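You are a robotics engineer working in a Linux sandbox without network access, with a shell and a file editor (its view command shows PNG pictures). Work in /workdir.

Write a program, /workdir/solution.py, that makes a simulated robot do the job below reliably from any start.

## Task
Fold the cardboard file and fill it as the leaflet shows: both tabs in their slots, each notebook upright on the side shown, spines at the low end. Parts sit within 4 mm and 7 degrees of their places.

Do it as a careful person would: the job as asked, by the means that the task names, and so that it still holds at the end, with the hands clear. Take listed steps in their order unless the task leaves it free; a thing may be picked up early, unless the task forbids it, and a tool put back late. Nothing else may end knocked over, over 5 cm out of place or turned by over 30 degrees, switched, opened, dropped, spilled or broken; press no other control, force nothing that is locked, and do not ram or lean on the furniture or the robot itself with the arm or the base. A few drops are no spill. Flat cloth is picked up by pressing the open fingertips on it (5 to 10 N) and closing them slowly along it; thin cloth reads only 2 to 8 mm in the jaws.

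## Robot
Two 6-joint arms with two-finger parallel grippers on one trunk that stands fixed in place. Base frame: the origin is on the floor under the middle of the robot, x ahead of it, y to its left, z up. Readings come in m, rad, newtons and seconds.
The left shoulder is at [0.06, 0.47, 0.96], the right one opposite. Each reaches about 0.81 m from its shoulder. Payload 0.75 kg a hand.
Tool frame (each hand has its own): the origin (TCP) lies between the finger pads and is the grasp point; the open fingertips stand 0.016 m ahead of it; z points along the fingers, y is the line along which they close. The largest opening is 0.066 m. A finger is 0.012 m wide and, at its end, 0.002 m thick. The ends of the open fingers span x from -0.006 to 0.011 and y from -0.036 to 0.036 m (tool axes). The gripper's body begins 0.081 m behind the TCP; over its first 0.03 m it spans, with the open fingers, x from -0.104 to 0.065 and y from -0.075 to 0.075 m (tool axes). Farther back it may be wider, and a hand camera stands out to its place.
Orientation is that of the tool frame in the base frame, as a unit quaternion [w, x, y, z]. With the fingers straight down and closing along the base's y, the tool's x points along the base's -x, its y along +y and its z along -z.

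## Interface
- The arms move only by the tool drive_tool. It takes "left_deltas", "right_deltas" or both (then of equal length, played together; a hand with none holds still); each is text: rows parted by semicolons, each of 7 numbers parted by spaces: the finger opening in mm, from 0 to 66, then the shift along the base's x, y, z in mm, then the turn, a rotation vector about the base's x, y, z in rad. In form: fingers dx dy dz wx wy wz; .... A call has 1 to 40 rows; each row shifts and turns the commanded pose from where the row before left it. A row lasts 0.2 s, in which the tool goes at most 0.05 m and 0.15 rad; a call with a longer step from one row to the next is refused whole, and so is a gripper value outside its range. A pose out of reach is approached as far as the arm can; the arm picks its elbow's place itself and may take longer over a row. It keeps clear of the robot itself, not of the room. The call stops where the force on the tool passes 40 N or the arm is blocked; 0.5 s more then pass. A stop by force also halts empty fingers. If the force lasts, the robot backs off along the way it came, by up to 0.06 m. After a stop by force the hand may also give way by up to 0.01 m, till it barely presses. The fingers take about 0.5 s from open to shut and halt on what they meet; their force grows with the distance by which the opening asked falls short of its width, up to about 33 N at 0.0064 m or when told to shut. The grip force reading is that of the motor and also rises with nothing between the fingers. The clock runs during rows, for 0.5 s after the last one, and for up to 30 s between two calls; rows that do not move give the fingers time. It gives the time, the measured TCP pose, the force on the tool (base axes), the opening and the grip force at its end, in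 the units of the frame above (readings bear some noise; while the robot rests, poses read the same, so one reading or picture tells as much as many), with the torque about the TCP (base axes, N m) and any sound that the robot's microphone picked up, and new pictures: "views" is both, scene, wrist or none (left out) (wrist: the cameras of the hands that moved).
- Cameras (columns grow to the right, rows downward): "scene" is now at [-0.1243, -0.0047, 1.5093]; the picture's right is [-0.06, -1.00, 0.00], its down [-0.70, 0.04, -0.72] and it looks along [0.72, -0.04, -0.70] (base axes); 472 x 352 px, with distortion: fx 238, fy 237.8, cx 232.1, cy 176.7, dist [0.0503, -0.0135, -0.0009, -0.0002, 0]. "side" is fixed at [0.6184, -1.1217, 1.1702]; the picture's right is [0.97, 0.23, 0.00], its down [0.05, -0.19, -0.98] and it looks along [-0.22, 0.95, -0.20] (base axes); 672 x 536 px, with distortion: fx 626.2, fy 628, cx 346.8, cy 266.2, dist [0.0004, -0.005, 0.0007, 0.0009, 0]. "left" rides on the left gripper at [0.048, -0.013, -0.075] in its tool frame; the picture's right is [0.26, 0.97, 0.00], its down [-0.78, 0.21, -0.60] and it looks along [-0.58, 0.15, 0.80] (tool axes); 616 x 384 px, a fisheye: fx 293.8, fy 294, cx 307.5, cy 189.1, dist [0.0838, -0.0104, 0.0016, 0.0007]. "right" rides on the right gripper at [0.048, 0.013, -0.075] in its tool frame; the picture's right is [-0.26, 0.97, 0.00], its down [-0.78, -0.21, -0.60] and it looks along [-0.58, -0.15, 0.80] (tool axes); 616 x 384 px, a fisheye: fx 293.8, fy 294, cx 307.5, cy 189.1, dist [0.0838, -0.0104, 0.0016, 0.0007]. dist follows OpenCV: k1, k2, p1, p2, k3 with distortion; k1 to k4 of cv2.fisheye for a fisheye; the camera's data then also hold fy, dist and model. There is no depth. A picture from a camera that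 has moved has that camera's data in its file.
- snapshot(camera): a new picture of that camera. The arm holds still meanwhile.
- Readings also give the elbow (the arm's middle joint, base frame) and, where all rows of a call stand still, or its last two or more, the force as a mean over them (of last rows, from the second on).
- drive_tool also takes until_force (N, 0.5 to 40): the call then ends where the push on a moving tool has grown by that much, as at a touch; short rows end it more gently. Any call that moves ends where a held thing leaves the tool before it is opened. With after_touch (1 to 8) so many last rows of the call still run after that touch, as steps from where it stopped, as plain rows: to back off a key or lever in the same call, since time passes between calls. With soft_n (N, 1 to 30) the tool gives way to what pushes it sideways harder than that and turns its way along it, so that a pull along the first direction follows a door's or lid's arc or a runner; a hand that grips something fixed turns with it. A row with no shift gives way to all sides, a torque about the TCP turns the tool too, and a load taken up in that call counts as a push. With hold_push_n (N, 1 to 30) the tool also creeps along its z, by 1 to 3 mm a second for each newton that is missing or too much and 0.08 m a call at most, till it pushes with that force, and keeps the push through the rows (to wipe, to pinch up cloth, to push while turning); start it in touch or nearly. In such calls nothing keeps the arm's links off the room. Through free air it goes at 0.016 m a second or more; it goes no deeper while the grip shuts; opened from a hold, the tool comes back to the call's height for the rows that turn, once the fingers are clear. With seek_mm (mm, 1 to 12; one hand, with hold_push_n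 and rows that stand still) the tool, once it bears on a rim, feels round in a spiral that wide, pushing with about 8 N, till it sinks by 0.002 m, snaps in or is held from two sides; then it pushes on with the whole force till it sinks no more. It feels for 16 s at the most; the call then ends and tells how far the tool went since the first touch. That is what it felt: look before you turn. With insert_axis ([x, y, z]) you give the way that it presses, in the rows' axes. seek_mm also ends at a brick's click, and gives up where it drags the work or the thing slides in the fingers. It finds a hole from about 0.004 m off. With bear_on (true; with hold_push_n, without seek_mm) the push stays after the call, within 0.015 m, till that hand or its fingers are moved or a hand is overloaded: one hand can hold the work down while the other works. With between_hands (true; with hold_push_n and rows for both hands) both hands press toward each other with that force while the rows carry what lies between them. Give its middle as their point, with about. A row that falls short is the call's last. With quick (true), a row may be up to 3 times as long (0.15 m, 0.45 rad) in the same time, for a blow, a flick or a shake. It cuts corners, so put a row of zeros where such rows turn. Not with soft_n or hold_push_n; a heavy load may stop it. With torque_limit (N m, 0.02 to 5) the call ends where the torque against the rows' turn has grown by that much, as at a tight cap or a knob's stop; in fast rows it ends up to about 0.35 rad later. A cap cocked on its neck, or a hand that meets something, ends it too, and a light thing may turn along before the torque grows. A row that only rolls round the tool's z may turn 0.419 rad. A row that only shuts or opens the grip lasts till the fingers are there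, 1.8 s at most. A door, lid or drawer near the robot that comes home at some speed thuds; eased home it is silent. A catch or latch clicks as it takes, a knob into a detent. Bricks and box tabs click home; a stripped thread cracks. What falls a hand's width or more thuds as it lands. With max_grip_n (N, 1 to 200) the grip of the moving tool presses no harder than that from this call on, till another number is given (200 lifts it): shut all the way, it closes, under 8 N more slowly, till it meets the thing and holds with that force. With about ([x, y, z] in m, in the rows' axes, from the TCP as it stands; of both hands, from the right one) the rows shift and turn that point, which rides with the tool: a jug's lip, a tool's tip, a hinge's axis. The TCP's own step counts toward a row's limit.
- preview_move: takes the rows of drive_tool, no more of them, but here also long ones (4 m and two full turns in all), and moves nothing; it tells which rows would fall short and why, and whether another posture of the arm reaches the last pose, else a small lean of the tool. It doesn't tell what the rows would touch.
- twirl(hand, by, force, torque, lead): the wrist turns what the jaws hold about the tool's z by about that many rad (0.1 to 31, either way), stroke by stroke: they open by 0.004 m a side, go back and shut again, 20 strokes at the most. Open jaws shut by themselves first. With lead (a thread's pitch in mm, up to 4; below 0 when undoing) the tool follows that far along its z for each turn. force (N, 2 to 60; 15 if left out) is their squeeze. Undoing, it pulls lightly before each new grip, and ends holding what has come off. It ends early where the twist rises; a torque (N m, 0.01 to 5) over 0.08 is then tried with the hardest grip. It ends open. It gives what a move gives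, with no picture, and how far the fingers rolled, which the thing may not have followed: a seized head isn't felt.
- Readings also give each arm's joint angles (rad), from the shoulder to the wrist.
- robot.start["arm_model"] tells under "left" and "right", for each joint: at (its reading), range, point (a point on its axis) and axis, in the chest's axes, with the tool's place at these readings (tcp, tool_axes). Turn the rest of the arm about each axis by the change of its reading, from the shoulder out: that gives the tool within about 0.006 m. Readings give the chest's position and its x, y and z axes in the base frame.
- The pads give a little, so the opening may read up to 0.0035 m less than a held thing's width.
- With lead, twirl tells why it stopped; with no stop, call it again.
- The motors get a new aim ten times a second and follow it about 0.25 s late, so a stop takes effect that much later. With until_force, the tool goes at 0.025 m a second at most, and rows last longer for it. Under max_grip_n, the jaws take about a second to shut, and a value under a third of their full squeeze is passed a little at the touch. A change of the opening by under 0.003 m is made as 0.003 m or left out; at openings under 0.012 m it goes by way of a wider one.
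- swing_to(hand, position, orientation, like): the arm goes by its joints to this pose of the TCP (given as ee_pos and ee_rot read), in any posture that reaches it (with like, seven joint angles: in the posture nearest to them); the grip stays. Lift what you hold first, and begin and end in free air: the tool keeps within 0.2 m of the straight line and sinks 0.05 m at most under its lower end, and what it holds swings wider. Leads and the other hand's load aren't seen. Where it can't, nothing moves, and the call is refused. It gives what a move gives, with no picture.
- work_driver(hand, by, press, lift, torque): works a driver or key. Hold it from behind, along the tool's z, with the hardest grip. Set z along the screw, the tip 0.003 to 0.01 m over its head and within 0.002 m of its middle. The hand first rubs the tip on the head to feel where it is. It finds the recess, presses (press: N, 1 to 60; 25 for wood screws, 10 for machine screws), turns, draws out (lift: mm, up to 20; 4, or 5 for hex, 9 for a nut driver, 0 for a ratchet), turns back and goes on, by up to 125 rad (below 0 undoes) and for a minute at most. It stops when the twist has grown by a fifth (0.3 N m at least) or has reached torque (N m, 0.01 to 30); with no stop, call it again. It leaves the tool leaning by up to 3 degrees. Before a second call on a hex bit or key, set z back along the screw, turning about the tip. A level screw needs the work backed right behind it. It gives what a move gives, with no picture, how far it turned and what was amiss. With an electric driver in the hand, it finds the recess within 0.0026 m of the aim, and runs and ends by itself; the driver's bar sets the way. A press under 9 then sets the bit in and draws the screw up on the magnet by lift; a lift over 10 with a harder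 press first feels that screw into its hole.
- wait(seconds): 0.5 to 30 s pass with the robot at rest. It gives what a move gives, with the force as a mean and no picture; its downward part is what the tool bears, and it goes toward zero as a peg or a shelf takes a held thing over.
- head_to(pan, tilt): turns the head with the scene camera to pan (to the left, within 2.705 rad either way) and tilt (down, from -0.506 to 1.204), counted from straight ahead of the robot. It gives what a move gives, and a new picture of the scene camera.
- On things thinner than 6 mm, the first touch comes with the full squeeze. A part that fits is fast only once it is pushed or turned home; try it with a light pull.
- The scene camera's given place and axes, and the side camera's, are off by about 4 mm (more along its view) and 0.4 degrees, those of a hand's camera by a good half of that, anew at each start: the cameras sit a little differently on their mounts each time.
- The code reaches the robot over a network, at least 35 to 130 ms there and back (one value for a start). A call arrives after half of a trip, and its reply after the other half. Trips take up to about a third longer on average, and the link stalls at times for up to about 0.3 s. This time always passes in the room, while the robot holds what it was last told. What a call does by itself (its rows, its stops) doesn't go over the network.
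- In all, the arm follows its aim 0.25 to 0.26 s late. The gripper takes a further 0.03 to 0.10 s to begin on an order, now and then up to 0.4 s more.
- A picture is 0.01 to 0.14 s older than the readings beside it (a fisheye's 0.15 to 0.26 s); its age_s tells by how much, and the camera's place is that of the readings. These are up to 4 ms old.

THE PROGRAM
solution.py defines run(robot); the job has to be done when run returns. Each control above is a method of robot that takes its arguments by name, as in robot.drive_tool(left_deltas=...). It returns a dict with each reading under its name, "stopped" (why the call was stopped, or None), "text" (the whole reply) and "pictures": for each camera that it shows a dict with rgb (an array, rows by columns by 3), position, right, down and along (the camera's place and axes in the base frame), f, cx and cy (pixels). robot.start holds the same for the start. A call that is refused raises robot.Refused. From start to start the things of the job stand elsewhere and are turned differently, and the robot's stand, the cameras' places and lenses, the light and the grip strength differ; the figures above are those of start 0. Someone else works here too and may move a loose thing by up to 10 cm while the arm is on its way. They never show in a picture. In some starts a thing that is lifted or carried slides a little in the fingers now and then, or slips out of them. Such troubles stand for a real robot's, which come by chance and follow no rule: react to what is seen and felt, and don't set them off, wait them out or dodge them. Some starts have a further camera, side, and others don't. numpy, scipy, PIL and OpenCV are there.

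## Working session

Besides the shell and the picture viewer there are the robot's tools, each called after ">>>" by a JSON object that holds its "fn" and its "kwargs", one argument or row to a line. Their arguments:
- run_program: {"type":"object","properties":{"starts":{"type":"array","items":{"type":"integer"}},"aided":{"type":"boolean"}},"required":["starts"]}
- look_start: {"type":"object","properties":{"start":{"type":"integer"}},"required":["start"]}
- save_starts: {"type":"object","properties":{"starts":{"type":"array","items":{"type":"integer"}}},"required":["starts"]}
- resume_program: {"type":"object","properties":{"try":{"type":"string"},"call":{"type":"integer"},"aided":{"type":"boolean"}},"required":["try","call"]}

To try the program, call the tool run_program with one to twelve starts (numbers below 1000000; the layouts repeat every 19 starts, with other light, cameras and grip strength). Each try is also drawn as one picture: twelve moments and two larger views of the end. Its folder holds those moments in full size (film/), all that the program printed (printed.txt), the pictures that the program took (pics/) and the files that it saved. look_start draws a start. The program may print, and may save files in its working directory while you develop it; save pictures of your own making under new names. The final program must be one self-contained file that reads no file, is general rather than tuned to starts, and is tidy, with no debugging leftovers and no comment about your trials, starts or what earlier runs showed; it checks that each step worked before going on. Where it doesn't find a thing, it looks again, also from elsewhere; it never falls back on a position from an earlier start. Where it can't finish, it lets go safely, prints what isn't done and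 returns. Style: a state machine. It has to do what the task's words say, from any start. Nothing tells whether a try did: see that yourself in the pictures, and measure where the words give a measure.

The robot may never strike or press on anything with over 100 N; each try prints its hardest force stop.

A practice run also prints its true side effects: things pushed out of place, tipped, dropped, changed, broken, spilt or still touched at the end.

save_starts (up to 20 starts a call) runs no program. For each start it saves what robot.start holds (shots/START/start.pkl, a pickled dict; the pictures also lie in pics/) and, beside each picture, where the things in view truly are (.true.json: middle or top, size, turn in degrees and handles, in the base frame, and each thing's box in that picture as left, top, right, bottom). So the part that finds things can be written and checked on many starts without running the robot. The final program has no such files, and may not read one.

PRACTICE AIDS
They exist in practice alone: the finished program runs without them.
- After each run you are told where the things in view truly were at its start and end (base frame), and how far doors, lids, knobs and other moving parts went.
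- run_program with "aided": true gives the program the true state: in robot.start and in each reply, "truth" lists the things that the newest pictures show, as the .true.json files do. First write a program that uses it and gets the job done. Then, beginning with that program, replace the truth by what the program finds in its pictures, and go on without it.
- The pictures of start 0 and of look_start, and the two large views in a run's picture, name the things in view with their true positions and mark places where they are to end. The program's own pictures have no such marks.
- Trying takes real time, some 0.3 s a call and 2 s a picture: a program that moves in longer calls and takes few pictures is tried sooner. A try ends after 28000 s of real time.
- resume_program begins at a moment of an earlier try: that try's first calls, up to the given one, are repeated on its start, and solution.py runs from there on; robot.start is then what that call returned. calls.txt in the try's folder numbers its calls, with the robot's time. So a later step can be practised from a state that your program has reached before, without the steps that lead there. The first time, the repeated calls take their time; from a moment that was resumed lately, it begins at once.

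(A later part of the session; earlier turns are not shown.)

```bash
cd /workdir; cat src/10_base.py src/40_view.py src/45_fit.py
```

```text
"""Fold the cardboard file and stand both notebooks in it, as the leaflet shows.

Lengths are in mm, joint angles in rad, the angles of the card in degrees.
"""
import re
from collections import Counter, namedtuple
from copy import copy
from functools import partial

import cv2
import numpy as np
from scipy.ndimage import binary_dilation, binary_opening, gaussian_filter, label, map_coordinates
from scipy.spatial.transform import Rotation

TABLE = 740.0
X, Y, Z = np.eye(3)
HERE = np.eye(4)


class Trouble(Exception):
    """A step could not be done or did not work."""


class Lost(Trouble):
    """The file has to be searched for."""


# ---------------------------------------------------------------- geometry

def unit(v):
    v = np.asarray(v, float)
    return v / np.maximum(np.linalg.norm(v, axis=-1, keepdims=True), 1e-12)


def cs(degrees):
    return np.array([np.cos(np.radians(degrees)), np.sin(np.radians(degrees))])


def rotation(vector):
    vector = np.asarray(vector, float)
    return Rotation.from_rotvec(vector.reshape(-1, 3)).as_matrix().reshape(*vector.shape, 3)


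def turn_between(a, b):
    return Rotation.from_matrix(b[:3, :3] @ a[:3, :3].T).as_rotvec()


def pose(axes=np.eye(3), origin=(0, 0, 0)):
    axes, origin = np.asarray(axes, float), np.asarray(origin, float)
    out = np.zeros(np.broadcast_shapes(axes.shape[:-2], origin.shape[:-1]) + (4, 4))
    out[..., :3, :3], out[..., :3, 3], out[..., 3, 3] = axes, origin, 1
    return out


def shift(x=0.0, y=0.0, z=0.0):
    return pose(origin=(x, y, z))


def inverse(frame):
    return np.linalg.inv(frame)


def carry(frame, points):
    """Points (n, 3) or one point of a frame, or of many frames, in the parent's axes."""
    points = np.asarray(points, float)
    if points.ndim == 1:
        return frame[..., :3, :3] @ points + frame[..., :3, 3]
    return points @ np.swapaxes(frame[..., :3, :3], -1, -2) + frame[..., None, :3, 3]


def hinge(point, axis, degrees):
    axes = rotation(np.multiply.outer(np.radians(degrees), np.asarray(axis, float)))
    return pose(axes, point - axes @ np.asarray(point, float))


def twist(v):
    return pose(rotation(v[3:]), v[:3])


def untwist(frame):
    return np.r_[frame[:3, 3], turn_between(HERE, frame)]


def on_table(spot):
    """The frame of a thing that stands at x, y and is turned by so many degrees."""
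    spot = np.asarray(spot, float)
    origin = np.stack([spot[..., 0], spot[..., 1], spot[..., 0] * 0 + TABLE], -1)
    return pose(rotation(np.multiply.outer(np.radians(spot[..., 2]), Z)), origin)


def spot_of(frame):
    return np.stack([frame[..., 0, 3], frame[..., 1, 3], np.degrees(np.arctan2(frame[..., 1, 0], frame[..., 0, 0]))], -1)


def spot_way(start, goals):
    way = goals - start
    way[..., 2] = (way[..., 2] + 180) % 360 - 180
    return way


def spot_distance(start, goals):
    return np.linalg.norm(spot_way(start, goals) * (1, 1, 2), axis=-1)


def grid(*ranges):
    return np.stack(np.meshgrid(*ranges, indexing='ij'), -1).reshape(-1, len(ranges))


def blend(a, b, t):
    axes = rotation(np.multiply.outer(t, turn_between(a, b))) @ a[:3, :3]
    return pose(axes, a[:3, 3] + np.multiply.outer(t, b[:3, 3] - a[:3, 3]))


def fill_in(start, goals, step, angle):
    """The poses after start, through the goals, at most a step and an angle apart."""
    path = []
    for goal in goals:
        far = np.linalg.norm(goal[:3, 3] - start[:3, 3]) / step
        n = max(1, int(np.ceil(max(far, np.linalg.norm(turn_between(start, goal)) / angle))))
        path.extend(blend(start, goal, np.arange(1, n + 1) / n))
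        start = goal
    return path


def box_distance(points, frame, half):
    out = abs(frame[:3, :3].T @ points.reshape(-1, 3).T - (frame[:3, 3] @ frame[:3, :3])[:, None]) - half[:, None]
    return (np.sqrt((np.maximum(out, 0) ** 2).sum(0)) + np.minimum(out.max(0), 0)).reshape(points.shape[:-1])


# ---------------------------------------------------------------- pictures

OPEN_FINGERS = [np.array([(0, 108), (224, 88), (230, 130), (128, 384), (0, 384)]),
                np.array([(376, 165), (396, 136), (505, 208), (616, 242), (616, 384), (406, 384)])]


def camera_place(picture):
    axes = np.array([picture['right'], picture['down'], picture['along']]).T
    return pose(axes, 1000 * np.array(picture['position']))


def free_of_fingers(side):
    mask = np.ones((384, 616), np.uint8)
    cv2.fillPoly(mask, OPEN_FINGERS, 0)
    return mask if side == 'left' else mask[:, ::-1]


class View:
    """A picture as maps of brightness and colour, with the place of its camera."""

    def __init__(self, picture, place, usable=None):
        self.lens, self.place, self.rgb = picture, place, picture['rgb']
        red, green, blue = np.moveaxis(np.log(self.rgb.astype(np.float32) + 10), 2, 0)
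        self.light, self.blue = gaussian_filter((red + green + blue) / 3, 0.6), gaussian_filter(blue, 0.6)
        self.redness, self.yellowness = gaussian_filter(red - green, 0.8), gaussian_filter(green - blue, 0.8)
        self.warmth = 0.7 * self.redness + self.yellowness
        self.usable = np.ones(self.light.shape, np.uint8) if usable is None else usable
        self.card, self.boxes = np.ones_like(self.light), []

    def balance(self, middle):
        """Take the table round some point for grey. What is a little warmer, or too bright to tell, may be card."""
        pixels = self.project(np.insert(middle + grid(*[np.arange(-300, 301, 10)] * 2), 2, TABLE, 1))
        pixels = pixels[self.shows(pixels)]
        if len(pixels) > 20:
            grey = pixels[np.argsort(self.read(self.warmth, pixels))[len(pixels) // 4:len(pixels) * 9 // 20]]
            for image in (self.redness, self.yellowness, self.warmth):
                image -= np.median(self.read(image, grey))
            self.card = np.clip((self.warmth - 0.02) / 0.05, self.rgb.max(2) > 247, 1) * (self.redness < 0.33)
            self.warmth = np.minimum(self.warmth, 0.33)
        return self

    def but(self, **changes):
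        other = copy(self)
        vars(other).update(changes)
        return other

    def seeing(self, image):
        """The same view for an outline inside which some map is higher than outside."""
        return self.but(light=np.zeros_like(image), warmth=image / 1.5, card=np.ones_like(image))

    def trace(self, outline, *what):
        """An outline as it is from here, less what this view's boxes hide of it."""
        edge = outline(*what, self.eye)
        for frame, half in self.boxes:
            start, end = carry(inverse(frame), edge.points), carry(inverse(frame), self.eye)
            t = (np.array([3 - half, half - 3])[:, None] - start) / (end - start + 1e-9)
            edge = edge.only(np.maximum(t.min(0).max(1), 0) > np.minimum(t.max(0).min(1), 1))
        return edge

    @property
    def eye(self):
        return self.place[:3, 3]

    def project(self, points):
        return self.pixels((points - self.eye) @ self.place[:3, :3])

    def pixels(self, q):
        k, ahead = self.lens['dist'], np.maximum(q[..., 2], 1e-3)
        if self.lens['model'] == 'fisheye':
            r = np.maximum(np.hypot(q[..., 0], q[..., 1]), 1e-9)
            t = np.minimum(np.arctan2(r, q[..., 2]), 1.5)
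            scale = t * np.polyval([k[3], k[2], k[1], k[0], 1], t * t) / r
            x, y = q[..., 0] * scale, q[..., 1] * scale
        else:
            a, b = np.clip(q[..., 0] / ahead, -2, 2), np.clip(q[..., 1] / ahead, -2, 2)
            r2 = a * a + b * b
            scale = np.polyval([k[4], k[1], k[0], 1], np.minimum(r2, 3))
            x = a * scale + 2 * k[2] * a * b + k[3] * (r2 + 2 * a * a)
            y = b * scale + k[2] * (r2 + 2 * b * b) + 2 * k[3] * a * b
        return np.stack([self.lens['f'] * x + self.lens['cx'], self.lens['fy'] * y + self.lens['cy']], -1)

    def shows(self, pixels):
        return self.read(self.usable, pixels, 0) > 0

    @staticmethod
    def read(image, pixels, order=1):
        return map_coordinates(image, [pixels[..., 1], pixels[..., 0]], order=order)

    def pixel_size(self, points):
        return np.linalg.norm(points - self.eye, axis=-1) / self.lens['f']

    def profiles(self, edge, offsets):
        """The pixels on lines across the edge, at offsets of about so many pixels."""
        middle = self.project(edge.points)
        step = self.project(edge.points + edge.across * self.pixel_size(edge.points)[:, None]) - middle
        return middle[:, None] + offsets[..., None] * step[:, None]

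    @staticmethod
    def strength(light, warmth, outer):
        """How much drops in light and warmth look like an edge of the card, from 0 to 1."""
        drop = np.where(outer, np.maximum(light + 1.5 * warmth, 0.5 * abs(light) + np.minimum(warmth, 0)), abs(light))
        return np.tanh(np.maximum(drop, 0) / 0.25)

    def evidence(self, edge, frames, width):
        """For each frame that may carry an outline, what speaks for each of its points within a width."""
        inside, outside = (self.project(carry(frames, edge.points + k * width * edge.across)) for k in (-1, 1))
        light, warmth = (self.read(image, inside) - self.read(image, outside) for image in (self.light, self.warmth))
        merit = (self.strength(light, warmth, edge.outer) + 0.2) * self.read(self.card, inside, 0) - 0.6
        return merit * np.where(edge.outer, 1, 0.5) * self.shows(inside) * self.shows(outside)

    def find_edges(self, edge, reach):
        """How many pixels farther out the picture has each edge point, and how strongly (nan if out of sight)."""
        offsets = np.arange(-reach - 1.25, reach + 1.26, 0.25)
        pixels = self.profiles(edge, offsets)
        rims = self.profiles(edge, offsets + (edge.rim / self.pixel_size(edge.points))[:, None])
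        lines = self.read(self.light, pixels), self.read(self.warmth, rims)
        strength = self.strength(*[line[:, :-10] - line[:, 10:] for line in lines], edge.outer[:, None])
        strength *= 0.2 + 0.8 * self.read(self.card, self.profiles(edge, offsets[5:-5] - 2.5), 0)
        best = (strength * (1 - 0.15 * (offsets[5:-5] / reach) ** 2)).argmax(1)
        peak = strength[np.arange(len(best)), best] * (best > 0) * (best < strength.shape[1] - 1)
        return offsets[5:-5][best], np.where(self.shows(pixels).all(1), peak, np.nan)

    def slopes(self, edge, frame):
        """How many pixels each edge point moves for a twist about a frame."""
        axes = frame[:3, :3]
        return np.hstack([edge.across @ axes, turning(edge, axes.T, frame[:3, 3])]) / self.pixel_size(edge.points)[:, None]


def straight_edges(lines, frame, eye, spacing):
    """The contour of some lines in a frame; each is given by its ends and a direction that leads out."""
    points, across = [], []
    for a, b, out in lines:
        a, b = carry(frame, [a, b])
        normal = np.cross(b - a, unit((a + b) / 2 - eye))
        n, normal = max(3, int(np.linalg.norm(normal) / spacing)), unit(normal)
        points.extend(a + (np.arange(n)[:, None] + 1) / (n + 1) * (b - a))
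        across.extend([normal * np.sign(normal @ frame[:3, :3] @ out)] * n)
    none = np.zeros(len(points), int)
    return Contour(np.array(points), np.array(across), none, none, none == 0)


def search_spots(merit, middle, reach, turn):
    """Spots round a middle one, the best first; their merit is asked for in ever finer steps."""
    steps = (16, 8, 4, 2) if reach > 50 else (8, 4, 2)
    offsets, turns = np.arange(-reach, reach + 1, steps[0]), np.arange(-turn, turn + 1, steps[0] * 3 / 8)
    spots = middle + grid(offsets, offsets, turns)
    for step in steps:
        if step < steps[0]:
            spots = (spots[:200, None] + step / 2 * grid((-1, 1), (-1, 1), (-3 / 8, 3 / 8))).reshape(-1, 3)
        merits = [merit(some, step) for some in np.array_split(spots, 1 + len(spots) // 3000)]
        spots = spots[np.argsort(-np.concatenate(merits))]
    return spots


def match_outline(views, outline, spot, reach, turn):
    """Where an outline fits, the best first; it is given for its thing at one spot, as a function of the eye."""
    def merit(spots, step):
        frames = on_table(spots) @ inverse(on_table(spot))
        return sum(view.evidence(edge.only(np.flatnonzero(edge.outer)[::sparse * step // 8 + 1]), frames,
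                                 0.75 * step + 1.5).sum(1) for view, edge in zip(views, edges))

    edges = [view.trace(outline) for view in views]
    sparse = max(len(edge.points) for edge in edges) // 120
    return search_spots(merit, spot, reach, turn)


def robust_step(slopes, misses, spread, scale, away=0):
    """The change that best explains the misses, of figures that are so far away from what was expected."""
    step = np.zeros(len(spread))
    for _ in range(6):
        weighted = slopes.T / (1 + ((misses - slopes @ step) / scale) ** 2)
        step = np.linalg.solve(weighted @ slopes + np.diag(spread ** -2.0), weighted @ misses - away / spread ** 2)
    return step


def snap(views, outline, frame, spread, reaches=(8, 6, 4, 3, 3)):
    """Draw a rigid outline onto the edges in the pictures, by a twist about a frame.

    Gives where that takes the frame, the slopes of the points that then fit, and their share of those in sight.
    """
    change = np.zeros(6)
    for reach in reaches:
        found = []
        for view in views:
            view = view.but(place=frame @ inverse(frame @ twist(change)) @ view.place)
            edge = view.trace(outline)
            found.append((view.slopes(edge, frame), *view.find_edges(edge, reach)))
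        slopes, misses, peaks = map(np.concatenate, zip(*found))
        change += robust_step(slopes[peaks > 0.25], misses[peaks > 0.25], spread, max(0.5, reach / 6), change)
    good = (peaks > 0.25) & (abs(misses) < 1.3)
    return frame @ twist(change), slopes[good], good.sum() / max(np.isfinite(peaks).sum(), 30)


def freedom(mm, degrees):
    return np.r_[np.broadcast_to(mm, 3), np.radians(np.broadcast_to(degrees, 3))]



# -------------------------------------------------------- finding the file

def support(views, state):
    """For each panel, how many of its edge points the pictures should show, and how many of them they do."""
    counts = np.zeros((2, len(PANELS)))
    for view in views:
        edge = view.trace(contour, state)
        peaks = view.find_edges(edge, 2.5)[1]
        weights = np.where(edge.outer, 1, 0.5) * np.isfinite(peaks)
        counts += [np.bincount(edge.panel, w, len(PANELS)) for w in (weights, weights * np.clip(np.nan_to_num(peaks) / 0.5, 0, 1))]
    return counts


def borne_out(views, state):
    shown, found = support(views, state).sum(1)
    return found / max(shown, 100)


def likely_states(views, state, reach, turn):
    """The state with the file moved to the two different spots where its outline fits best."""
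    spots = match_outline(views, partial(contour, state), state[:3], reach, turn)
    return [np.r_[spot, state[3:]] for spot in (spots[0], *spots[spot_distance(spots, spots[0]) > 20][:1])]


def bent(state, name, angle):
    """The state with one crease at an angle; the two at the top of a wall count as one."""
    if name[0] != 'top':
        return altered(state, {name: angle})
    top = min(0.9 * angle, 85)
    return altered(state, {name: top, ('inner', name[1]): angle - top})


def search_crease(views, state, name, likely):
    """Turn one crease to where the pictures bear its panels out best, with a liking for some angles."""
    panel, hanging = PANELS[name], MOVED_BY[:, SLOT[name] - 3]
    own = hanging if name[0] == 'top' else np.arange(len(PANELS)) == NUMBER[name]
    fine, angles, merits = np.arange(-10, 10, 4 if name[0] == 'ear' else 1), [], []
    for angle in range(5, 180 if name[0] == 'top' else 90, 20):
        trial, merit = bent(state, name, angle), np.zeros((len(fine), len(PANELS)))
        parent = panel_frames(trial)[NUMBER[panel.parent]]
        turns = parent @ hinge(panel.point, panel.axis, fine) @ inverse(parent)
        for view in views:
            edge = view.trace(contour, trial)
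            for part, frames in ((edge.only(hanging[edge.panel]), turns), (edge.only(~hanging[edge.panel]), HERE)):
                merit += view.evidence(part, frames, 3) @ np.eye(len(PANELS))[part.panel]
        angles.extend(angle + fine)
        merits.extend(merit[:, own | ~hanging].sum(1) + np.maximum(merit[:, hanging & ~own].sum(1), 0))
    strange = np.minimum(abs(np.subtract.outer(angles, likely)).min(1) / 20, 4 if name[0] == 'ear' else 2)
    return angles[np.argmax(merits - 6 * strange)]


def refine(views, state, spread, reaches=(6, 4, 3, 3)):
    """Draw the outline onto the edges in the pictures. Gives the state and how doubtful each figure of it stays."""
    start = state
    for reach in reaches:
        slopes, misses = [], []
        for view in views:
            edge = view.trace(contour, state)
            miss, peaks = view.find_edges(edge, reach)
            weights = np.where(peaks > 0.25, np.where(edge.outer, 1, 0.6), 0)
            slopes.append(state_slopes(state, edge) * (weights / view.pixel_size(edge.points))[:, None])
            misses.append(miss * weights)
        slopes = np.vstack(slopes) / 2
        state = state + robust_step(slopes, np.concatenate(misses) / 2, spread, max(0.5, reach / 6), state - start)
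    return state, np.sqrt(np.diag(np.linalg.inv(slopes.T @ slopes + np.diag(spread ** -2.0))))


LOOSE, RIGID = np.array([6, 6, 3] + [6] * 12), np.array([6, 6, 3] + [0.001] * 12)


def locked(state):
    """The state as latched walls allow it, and how free each of its figures is."""
    spread, squared = LOOSE.copy(), max(state[SLOT['side', s]] for s in (FIRST, SECOND)) > 80
    for e in (LOW, TALL):
        if latched(state, e):
            outer, ears = 90 if squared else 86, [('ear', s, e) for s in (FIRST, SECOND)]
            angles = {('outer', e): outer, ('top', e): 89, ('inner', e): 90, **dict.fromkeys(ears, outer - 0.5)}
            state, spread = altered(state, angles), altered(spread, dict.fromkeys(angles, 0.2 if squared else 1))
    return state, spread


def fit_file(views, guesses, reach, turn):
    """The state that the pictures show, how doubtful its figures are, and the share of its outline that they bear out."""
    def crease(state, name):
        return state[SLOT[name]] + (state[SLOT['inner', name[1]]] if name[0] == 'top' else 0)

    def merit(state):
        shown, found = support(views, state).sum(1)
        strange = sum(min(min(abs(crease(state, name) - crease(guess, name)) for guess in guesses) / 20, 3) for name in creases)
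        return found - 0.7 * shown - 2 * strange

    creases = [name for name in SLOT if name[0] != 'inner']
    starts = [refine(views, start, LOOSE)[0] for guess in guesses for start in likely_states(views, guess, reach, turn)]
    state = max(starts, key=merit)
    for name in creases:
        likely = [crease(guess, name) for guess in guesses]
        shown, found = support(views, state)[:, MOVED_BY[:, SLOT[name] - 3]].sum(1)
        if np.ptp(likely) > 4 or found < 0.85 * shown:
            angle = search_crease(views, state, name, likely)
            if abs(angle - crease(state, name)) > 3:
                state = max(state, refine(views, bent(state, name, angle), LOOSE, (4, 3))[0], key=merit)
    state, doubt = refine(views, *locked(state), (4, 3, 2))
    return state, doubt, borne_out(views, state)
```

```bash
cd /workdir; cat src/50_room.py src/55_arm.py src/70_plan.py
```

```text
# ------------------------------------------------------------ room to move

TIP = shift(3.2, 0, 16)
FLIP = pose(rotation(np.pi * Z))
PLATFORM = (shift(-100, 0, 700), np.array([275, 620, 130]))
LEAFLET, LEAFLET_HALF = hinge((0, 0, 0), X, -28) @ shift(z=150), np.array([210, 8, 150])
RACK = np.array([164, 124, 70])
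# Balls round the gripper's body, its neck and its open fingers, from the fingertips: x, y, z and radius.
BODY = np.array([(-3, -55, -111, 26), (-3, 55, -111, 26), (-3, 0, -111, 26), (-83, 0, -116, 30), (45, 0, -94, 22),
                 (-3, 0, -156, 40), (-3, 0, -216, 45)], float)
GRIPPER = np.vstack([BODY, (0, 0, -61, 20)])
SHUT_HAND = np.vstack([GRIPPER, (0, 0, -10, 20)])
OPEN_HAND = np.vstack([GRIPPER, [(0, s * y, z, r) for s in (-1, 1) for y, z, r in ((35, -6, 8), (44, -45, 18))]])


def body_balls(tips):
    """The balls of the gripper's body at some poses, either way round."""
    centres = carry(np.array([tips, tips @ FLIP]), BODY[:, :3])
    return np.concatenate([centres, centres[..., :1] * 0 + BODY[:, 3:]], -1).reshape(-1, 4)


def ball_gaps(these, those):
    return np.linalg.norm(these[..., None, :3] - those[:, :3], axis=-1) - these[..., 3:] - those[:, 3]


class Room:
    """What stands round the file, and where the table is bare."""

    CORNER, CELL = np.array([100, -600]), 10

    def __init__(self):
        self.things = {'platform': PLATFORM}
        self.bare = np.ones((90, 140), bool)
        self.rack, self.leaflet, self.books = None, None, {}
        self.file_states, self.reserved = [], []

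    def put(self, book, frame):
        self.books[book.name], self.things[book.name] = frame, standing(frame, book.size)

    def put_rack(self, spot, books):
        self.rack, self.things['rack'] = spot, standing(on_table(spot), RACK)
        for book in books:
            self.put(book, on_table(spot) @ book.slot)

    def put_leaflet(self, spot):
        self.leaflet, self.things['leaflet'] = spot, (on_table(spot) @ LEAFLET, LEAFLET_HALF)
        self.things.setdefault('wall', (on_table(spot) @ shift(y=250), np.array([500, 50, 900])))

    def without(self, *names):
        other = copy(self)
        other.things = {name: box for name, box in self.things.items() if name not in names}
        return other

    def hiding(self, book):
        """The boxes that may hide a notebook."""
        files = [(on_table(state[:3]) @ frame, half) for state in self.file_states for frame, half in FILE_BOXES]
        return [*self.without(book.name).things.values(), *files]

    def clearance(self, points):
        return np.min([box_distance(points, *box) for box in (*self.things.values(), *self.reserved)], 0)

    def distance(self, points):
        """As clearance, but also from the table and from the file in any state that it may be in."""
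        cards = [card_distance(state, points).min(-1) for state in self.file_states]
        return np.min([self.clearance(points), points[..., 2] - TABLE, *cards], 0)

    def holds(self, shape, spots, gap=14):
        """Whether the points of a shape fit at these spots: on bare table, and clear of everything."""
        points = carry(on_table(spots), shape)
        cells = np.round((points[:, shape[:, 2] < 30, :2] - self.CORNER) / self.CELL).astype(int)
        cells = np.clip(cells, 0, np.array(self.bare.shape) - 1)
        return self.bare[cells[..., 0], cells[..., 1]].all(1) & (self.clearance(points).min(1) > gap)


class Reach:
    """An arm's kinematics with the errors of this robot: of its stand, its joints and its camera's mount."""

    SPREAD = np.array([10, 10, 5, 0.0055, 0.0055, 0.02] + [0.003] * 3 + [0.04] * 3 + [2.6] * 3 + [0.0026] * 3)

    def __init__(self, side, errors=np.zeros(18)):
        self.side, self.errors, self.offsets = side, errors, errors[6:12]
        self.stand = shift(*SHOULDER[side]) @ twist(errors[:6]) @ shift(*-SHOULDER[side])

    def tip(self, joints):
        return self.stand @ forward(self.side, joints + self.offsets) @ TIP

    def joints(self, tips):
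        return solve(self.side, inverse(self.stand) @ tips @ inverse(TIP)) - self.offsets

    def gaps(self, tips, room):
        """How near the gripper and the forearm come to things and to the shoulder, and how near to the table."""
        balls = carry(tips, SHUT_HAND[:, :3])
        floor = (balls[..., :-1, 2] - TABLE - GRIPPER[:, 3]).min(-1)
        shoulder = np.linalg.norm(balls[..., :2] - SHOULDER[self.side][:2], axis=-1) - 90
        shoulder += np.maximum(balls[..., 2] - 1000, 0)
        return (np.minimum(room.clearance(balls), shoulder) - SHUT_HAND[:, 3]).min(-1), floor

    def elbow_and_wrist(self, tips):
        """Where they are, from the shoulder."""
        wrist = carry(tips @ inverse(TIP), (0, 0, -HAND)) - SHOULDER[self.side]
        reach = np.hypot(wrist[..., :1], wrist[..., 1:2])
        lean = bend(reach, wrist[..., 2:])[0] + KINK
        return UPPER_ARM * np.concatenate([np.sin(lean) * wrist[..., :2] / reach, np.cos(lean)], -1), wrist

    def link_gaps(self, tips, points):
        """How near some points (..., k, 3) come to the middle lines of the arm's links."""
        elbow, wrist = self.elbow_and_wrist(tips)
        links = [a + t * (b - a) for a, b in ((0, elbow), (elbow, wrist)) for t in np.linspace(0, 1, 7)]
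        return np.min([np.linalg.norm(points - SHOULDER[self.side] - at[..., None, :], axis=-1).min(-1) for at in links], 0)

    def spare_torque(self, tips, load):
        """How many N m more the shoulder could raise, with a load in the fingers."""
        tips = inverse(self.stand) @ tips
        elbow, wrist = self.elbow_and_wrist(tips)
        moment = 8.4 * elbow + 9.5 * wrist + (3 + load) * (carry(tips, (0, 0, -16)) - SHOULDER[self.side])
        return 12.3 - (moment[..., :2] * unit(wrist[..., :2])).sum(-1) / 1000

    def margins(self, paths, room, straightest=0.25):
        """How easily paths (n, poses, 4, 4) are followed, by flip and wrist posture; in rad, 20 mm count 0.3."""
        out = []
        for tips in (paths, paths @ FLIP):
            q = self.joints(tips)
            margin = np.minimum(0.1 + np.minimum(q - LOWEST, HIGHEST - q).min(-1), abs(q[..., 4] + self.offsets[4]))
            margin = np.minimum(margin, q[..., 2] - KINK - straightest).min(-1)
            margin[abs(np.diff(q, axis=-2)).max((-1, -2), initial=0) > 1] = -1
            fair = margin.max(0) > 0
            things, floor = self.gaps(tips[fair], room)
            margin[:, fair] = np.minimum(margin[:, fair], np.minimum(0.015 * things, 0.1 + 0.03 * floor).min(-1))
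            out.append(margin)
        return np.array(out)


# ------------------------------------------------------------------ an arm

WIDE, FULL = 66, 200
# The joints are soft and stick. What each falls short of its aim, in rad:
SAG = np.array([0, 2.9, 2, 10, 8, 0]) * 1e-3        # per N m of the arm's weight
GIVE = np.array([2.3, 2.9, 2, 10, 8, 0]) * 1e-3     # per N m of a push
STICK = np.array([3, 8, 9.5, 5, 6.5, 4.5]) * 1e-3   # against the way it turns
BIND = np.array([0, 1.2, 0, 0, 0, 0]) * 1e-3        # the same, per N m
PARKED = np.array([0, *bend(300, 340), 0, np.pi - 0.4 - sum(bend(300, 340)), 0])


def raised(side, joints, height=1200):
    """The same posture with the wrist high above everything."""
    wrist = chain(side, joints)[2][3] - SHOULDER[side]
    high = joints.copy()
    high[1:3] = bend(np.clip(np.hypot(*wrist[:2]), 250, 450), max(height - SHOULDER[side][2], min(wrist[2], 370)))
    pitch = joints[4] + np.cos(joints[3]) * (joints - high)[1:3].sum()
    high[4] = np.clip(pitch, LOWEST[4] + 0.15, HIGHEST[4] - 0.15)
    return high


class Arm:
    """Takes the fingertips to poses in the base frame, aiming ahead by what the joints fall short."""

    def __init__(self, robot, side, room):
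        self.robot, self.side, self.room = robot, side, room
        self.reach, self.reply, self.partner = Reach(side), robot.start, None
        picture = robot.start['pictures'][side]
        self.mount = inverse(self.read_pose()) @ camera_place(picture)
        self.lens = View(picture, self.mount, free_of_fingers(side))
        self.opening, self.push, self.load, self.clicks = WIDE, np.zeros(3), 0, 0
        self.settle()

    def call(self, control, **arguments):
        self.reply = getattr(self.robot, control)(**arguments)
        self.clicks += len(re.findall(r'heard:.*click', self.reply['text']))

    def read(self, name):
        return self.reply[f'{self.side}_{name}']

    def read_pose(self):
        return pose(Rotation.from_quat(np.roll(self.read('ee_rot'), -1)).as_matrix(), 1000 * np.array(self.read('ee_pos')))

    @property
    def joints(self):
        q = np.delete(self.read('joint angles'), 2)
        slopes, miss = jacobian(self.side, q), (self.read_pose() - forward(self.side, q))[:3, 3]
        return q + np.linalg.solve(slopes.T @ slopes + 2e4 * np.eye(6), slopes.T @ miss)

    @property
    def tip(self):
        return self.reach.tip(self.joints)

    @property
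    def target(self):
        return self.reach.tip(self.goal)

    @property
    def width(self):
        return 1000 * self.read('opening')

    def camera(self, joints, errors=None):
        reach = self.reach if errors is None else Reach(self.side, errors)
        return reach.tip(joints) @ inverse(TIP) @ self.mount @ twist(reach.errors[12:])

    def boxes(self, tip):
        """Boxes round the fingers, the hand and the links, with the fingertips at some pose."""
        _, axes, points = chain(self.side, self.nearest(tip))
        boxes = [(tip @ shift(z=-48), np.array([18, 45, 50])), (tip @ shift(-22, 0, -165), np.array([92, 80, 72]))]
        for a, b in ((points[1], points[2]), (points[2], points[3])):
            boxes.append((hand((a + b) / 2, b - a, axes[1]), np.array([45, 45, np.linalg.norm(b - a) / 2 + 45])))
        return boxes

    def nearest(self, tip):
        both = self.reach.joints(tip)
        return both[abs(both - self.goal).sum(1).argmin()]

    def settle(self):
        self.goal, self.way, self.bias = self.joints, np.zeros(6), np.zeros(6)
        self.aim = forward(self.side, self.lead())

    def lead(self):
        torque = jacobian(self.side, self.goal).T / 1000
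        weight, push = weight_torque(self.side, self.goal) - self.load * torque @ Z, torque @ self.push
        pushed = 0.6 * np.clip(push / 3, -1, 1)
        way = pushed + (1 - abs(pushed)) * self.way
        return self.goal + self.bias - SAG * weight + GIVE * push + way * (STICK + BIND * abs(weight + push))

    def row(self, tip, opening):
        joints = self.nearest(tip)
        self.way = np.clip(self.way + (joints - self.goal) / 0.0015, -1, 1)
        self.goal, self.opening = joints, min(opening, WIDE)
        led = forward(self.side, self.lead())
        way, turn = led[:3, 3] - self.aim[:3, 3], turn_between(self.aim, led)
        part = 1 / max(1, np.linalg.norm(way) / 49, np.linalg.norm(turn) / 0.148)
        self.aim = pose(rotation(part * turn) @ self.aim[:3, :3], self.aim[:3, 3] + part * way)
        return '%.1f %.3f %.3f %.3f %.6f %.6f %.6f' % (self.opening, *part * way, *part * turn)

    def drive(self, rows, **options):
        self.call('drive_tool', **{f'{self.side}_deltas': '; '.join(rows)}, **options)
        if self.reply['stopped'] or 'out of reach' in self.reply['text']:
            self.settle()
        return not self.reply['stopped']

    def move(self, *tips, opening=None, step=20, angle=0.1, **options):
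        """Go through these poses; false if something is in the way."""
        plan, start = [], self.target
        for tip, width in zip(tips, np.broadcast_to(self.opening if opening is None else opening, len(tips))):
            plan += [(between, width) for between in fill_in(start, [tip], step, angle)]
            start = tip
        while plan:
            if self.drive([self.row(*part) for part in plan[:40]], **options):
                plan = plan[40:]
            elif 'left the tool' in self.reply['text']:
                row = re.search(r'stopped in row (\d+)', self.reply['text'])
                plan = plan[int(row[1]) if row else 40:]
            else:
                return False
        return True

    def trim(self, before):
        """From now on aim off by what the joints fall short; those at rest since before may have to be turned back."""
        miss = self.goal - self.joints
        way = self.way * np.where(miss * np.sign(self.way) < -0.001, 0.4, 1) + miss / STICK
        self.way = np.where(abs(self.goal - before) < 0.003, np.clip(way, -1, 1), self.way)
        self.bias = np.clip(self.bias + miss * (abs(self.way) == 1), -0.02, 0.02)

    def grip(self, opening, force=None, **options):
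        self.opening = min(opening, WIDE)
        self.drive([f'{self.opening:.1f} 0 0 0 0 0 0'], **options, **({'max_grip_n': force} if force else {}))

    def press(self, newtons):
        """Lean on what is under the fingertips."""
        tip, before = self.target, self.way
        torque = jacobian(self.side, self.goal).T @ (-newtons * Z) / 1000
        after = np.where(abs(GIVE * torque) > 0.001, np.sign(torque), before)
        rows = []
        for t in (0.25, 0.5, 0.75, 1):
            self.push, self.way = -t * newtons * Z, before + t * (after - before)
            rows.append(self.row(tip, self.opening))
        self.drive(rows)

    def loosen(self):
        self.push = np.zeros(3)
        self.move(shift(z=5) @ self.target, opening=self.width + 8)

    def pause(self, seconds):
        self.call('wait', seconds=seconds)

    def swing(self, joints, halvings=3):
        start = self.joints
        self.goal, self.way, self.bias = joints, np.clip((joints - start) / 0.01, -1, 1), np.zeros(6)
        led = np.clip(self.lead(), LOWEST, HIGHEST)
        self.aim = forward(self.side, led)
        try:
            self.call('swing_to', hand=self.side, position=(self.aim[:3, 3] / 1000).tolist(), like=np.insert(led, 2, 0).tolist(),
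                      orientation=np.roll(Rotation.from_matrix(self.aim[:3, :3]).as_quat(), 1).tolist())
        except self.robot.Refused as refusal:
            self.settle()
            if not halvings:
                raise Trouble(f'the {self.side} arm may not swing there: {refusal}') from refusal
            self.swing((start + joints) / 2, halvings - 1)
            self.swing(joints, halvings - 1)
        if self.reply['stopped']:
            self.settle()
            raise Trouble(f'the {self.side} arm was stopped on its way')

    def slack(self, stops):
        """By how much the hand keeps farther from everything than it should, swinging on through these joint angles."""
        way = np.vstack([np.linspace(a, b, 16) for a, b in zip([self.goal, *stops], stops)])
        balls = carry(np.array([self.reach.tip(joints) for joints in way]), OPEN_HAND[:, :3])
        other_hand = ball_gaps(np.insert(balls, 3, 0, -1), body_balls(self.partner.tip)).min(-1)
        gaps = (np.minimum(self.room.distance(balls), other_hand) - OPEN_HAND[:, 3]).min(1)
        near_ends = [gaps[i] - 3 + 0.15 * np.linalg.norm(balls - balls[i], axis=-1).max(1) for i in (0, -1)]
        return (gaps - np.minimum(np.minimum(*near_ends), 55)).min()

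    def travel(self, joints):
        """Go to these joint angles by the shortest way that is clear."""
        rise, descend = raised(self.side, self.goal), raised(self.side, joints)
        both = self.reach.joints(shift(z=90) @ self.reach.tip(joints))
        over = np.clip(both[abs(both - joints).sum(1).argmin()], LOWEST + 0.05, HIGHEST - 0.05)
        routes = [[*leave, *arrive, joints] for leave in ([], [rise]) for arrive in ([], [over], [descend], [descend, over])]
        for stop in max(routes, key=lambda stops: min(self.slack(stops), 0) - 0.5 * len(stops)):
            self.swing(stop)

    def park(self):
        for stop in (raised(self.side, self.goal, 1300), PARKED):
            if abs(stop - self.goal).max() > 0.05:
                self.swing(stop)

    def look(self):
        """A picture of the hand's camera; the fingers must be wide open."""
        self.grip(WIDE, views='wrist')
        return View(self.reply['pictures'][self.side], self.camera(self.joints), self.lens.usable)

# ---------------------------------------------------------------- planning

SPOTS = grid(np.arange(260, 620, 20), np.arange(-140, 480, 20), np.arange(-180, 180, 10))
EASY, BARELY = 0.22, 0.08


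class Planner:
    """Tells how easily a step is done with the file at some spot, and where to take the file if it is not."""

    def __init__(self, room, left, right):
        self.room, self.left, self.right = room, left, right

    def ways(self, fold, state):
        """The left arm works; where the file has to be held, the arms may also change parts."""
        scripts = fold.moves(state)
        return [(self.left, script) for script in scripts] + [(self.right, script) for script in scripts if script.holds]

    def script_ease(self, arm, script, shape, spots):
        ease = script.margins(arm, spots).max((0, 1))
        if len(script.carried) > 1:
            swept = carry(np.array(script.carried[1:]), shape).reshape(-1, 3)
            fair = np.flatnonzero(ease > 0)
            ease[fair[self.room.clearance(carry(on_table(spots[fair]), swept)).min(1) < 6]] = 0
        if script.holds:
            fair = ease > 0
            ease[fair] = np.minimum(ease[fair], script.hold_margins(arm, spots[fair]).max(0))
        return ease

    def book_margins(self, book, way, spots):
        grip, gate, draw = way
        earlier = BOOKS[:[other.name for other in BOOKS].index(book.name)]
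        room, files = self.room.without(book.name, *[other.name for other in earlier]), on_table(spots)
        routes, hold = book_route(book, room.books[book.name], files @ book.place, gate, draw), book_hold(book, *grip)
        outlines = carry(routes[:, :11], outline_of(book.size))
        clear = room.clearance(outlines[:, 4:]).min((1, 2)) > 12
        clear &= draw == 0 or room.without('rack', *room.books).clearance(outlines[:1, 2]).min(initial=99) > 12
        for box in FILE_BOXES + [standing(other.place, other.size) for other in earlier]:
            gaps = box_distance(carry(inverse(files)[:, None], outlines), *box).min(-1)
            clear &= (gaps[:, 2:].min(1) > np.minimum(12, gaps[:, 0] - 2)) & ((gaps[:, 0] > 0) | (draw == 0))
        own = box_distance(carry(hold @ np.array([HERE, FLIP]), BODY[:, :3]), *standing(HERE, book.size)) - BODY[:, 3]
        tips = np.concatenate([routes[:, :1] @ hover(hold), routes @ hold], 1)
        strong = 0.25 * self.right.reach.spare_torque(tips[:, 3:], book.weight).min(1)
        margins = np.minimum(self.right.reach.margins(tips, room, straightest=0.05), strong)
        return np.minimum(margins, 0.35 + 0.03 * own.min(1)[:, None, None]) * clear

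    def ease(self, step, state, spots):
        """The ease of each way to do a step, at each spot."""
        if isinstance(step, Book):
            return np.array([self.book_margins(step, way, spots).max((0, 1)) for way in ways_to_load(step)])
        shape = shape_of(state)
        return np.array([self.script_ease(*way, shape, spots) for way in self.ways(step, state)])

    def best_ease(self, step, state, spots):
        """The ease of the best way at each spot; the file stays at one spot for both notebooks."""
        ease = np.full(len(spots), 0.4)
        for part in BOOKS if isinstance(step, Book) else [step]:
            fair = ease > 0
            ways = self.ease(part, state, spots[fair])
            ease[fair] = np.minimum(ease[fair], (np.minimum(ways, 0.4) - 0.003 * np.arange(len(ways))[:, None]).max(0))
        return ease

    def rank_spots(self, steps, state, spots):
        """A merit for each spot: it must suit the first step, and is the better the more of the next it suits."""
        merit, left = np.zeros(len(spots)), np.arange(len(spots))
        for i, step in enumerate(steps):
            ease = self.best_ease(step, state, spots[left])
            merit[left] += np.where(ease > BARELY / 2, ease + (ease > EASY), 0) * 0.5 ** i
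            left = left[ease > BARELY / 2]
            left = left[np.argsort(-merit[left])[:1500]]
            if not len(left):
                break
            if isinstance(step, Fold):
                state = altered(state, step.result)
        return merit

    def slide(self, state, spot):
        """The arm and the script that take the file to a spot, or None. It may turn early or late on the way."""
        here, shape = on_table(state[:3]), shape_of(state)
        gap = min(4, self.room.clearance(carry(here, shape)).min() - 1)
        for powers in ((1, 1, 1), (0.5, 0.5, 2), (2, 2, 0.5)):
            route = state[:3] + spot_way(state[:3], spot) * np.linspace(0, 1, 8)[:, None] ** powers
            if self.room.holds(shape, route[1:], gap).all():
                scripts = ways_to_slide(state, inverse(here) @ on_table(route))
                for arm in (self.left, self.right):
                    for script in scripts:
                        if script.margins(arm, state[None, :3]).max() > 0.17:
                            return arm, script
        return None

    def relocation(self, steps, state):
        """The best slide that makes the next steps easier, or else one that leads toward it; None to stay."""
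        spots = np.vstack([state[:3], SPOTS[self.room.holds(shape_of(state), SPOTS)]])
        merit = self.rank_spots(steps, state, spots)
        worth = merit - 2e-4 * spot_distance(spots, state[:3])
        better = np.flatnonzero(worth > worth[0] + 0.04)
        better = better[np.argsort(-worth[better])]
        if not len(better):
            return None
        nearer = np.argsort(spot_distance(spots, spots[better[0]]))
        nearer = nearer[:np.flatnonzero(nearer == 0)[0]]
        for i in (*better[:20], *better[20:620:6], *nearer[:1200:8]):
            found = self.slide(state, spots[i])
            if found:
                return found
        return None
```

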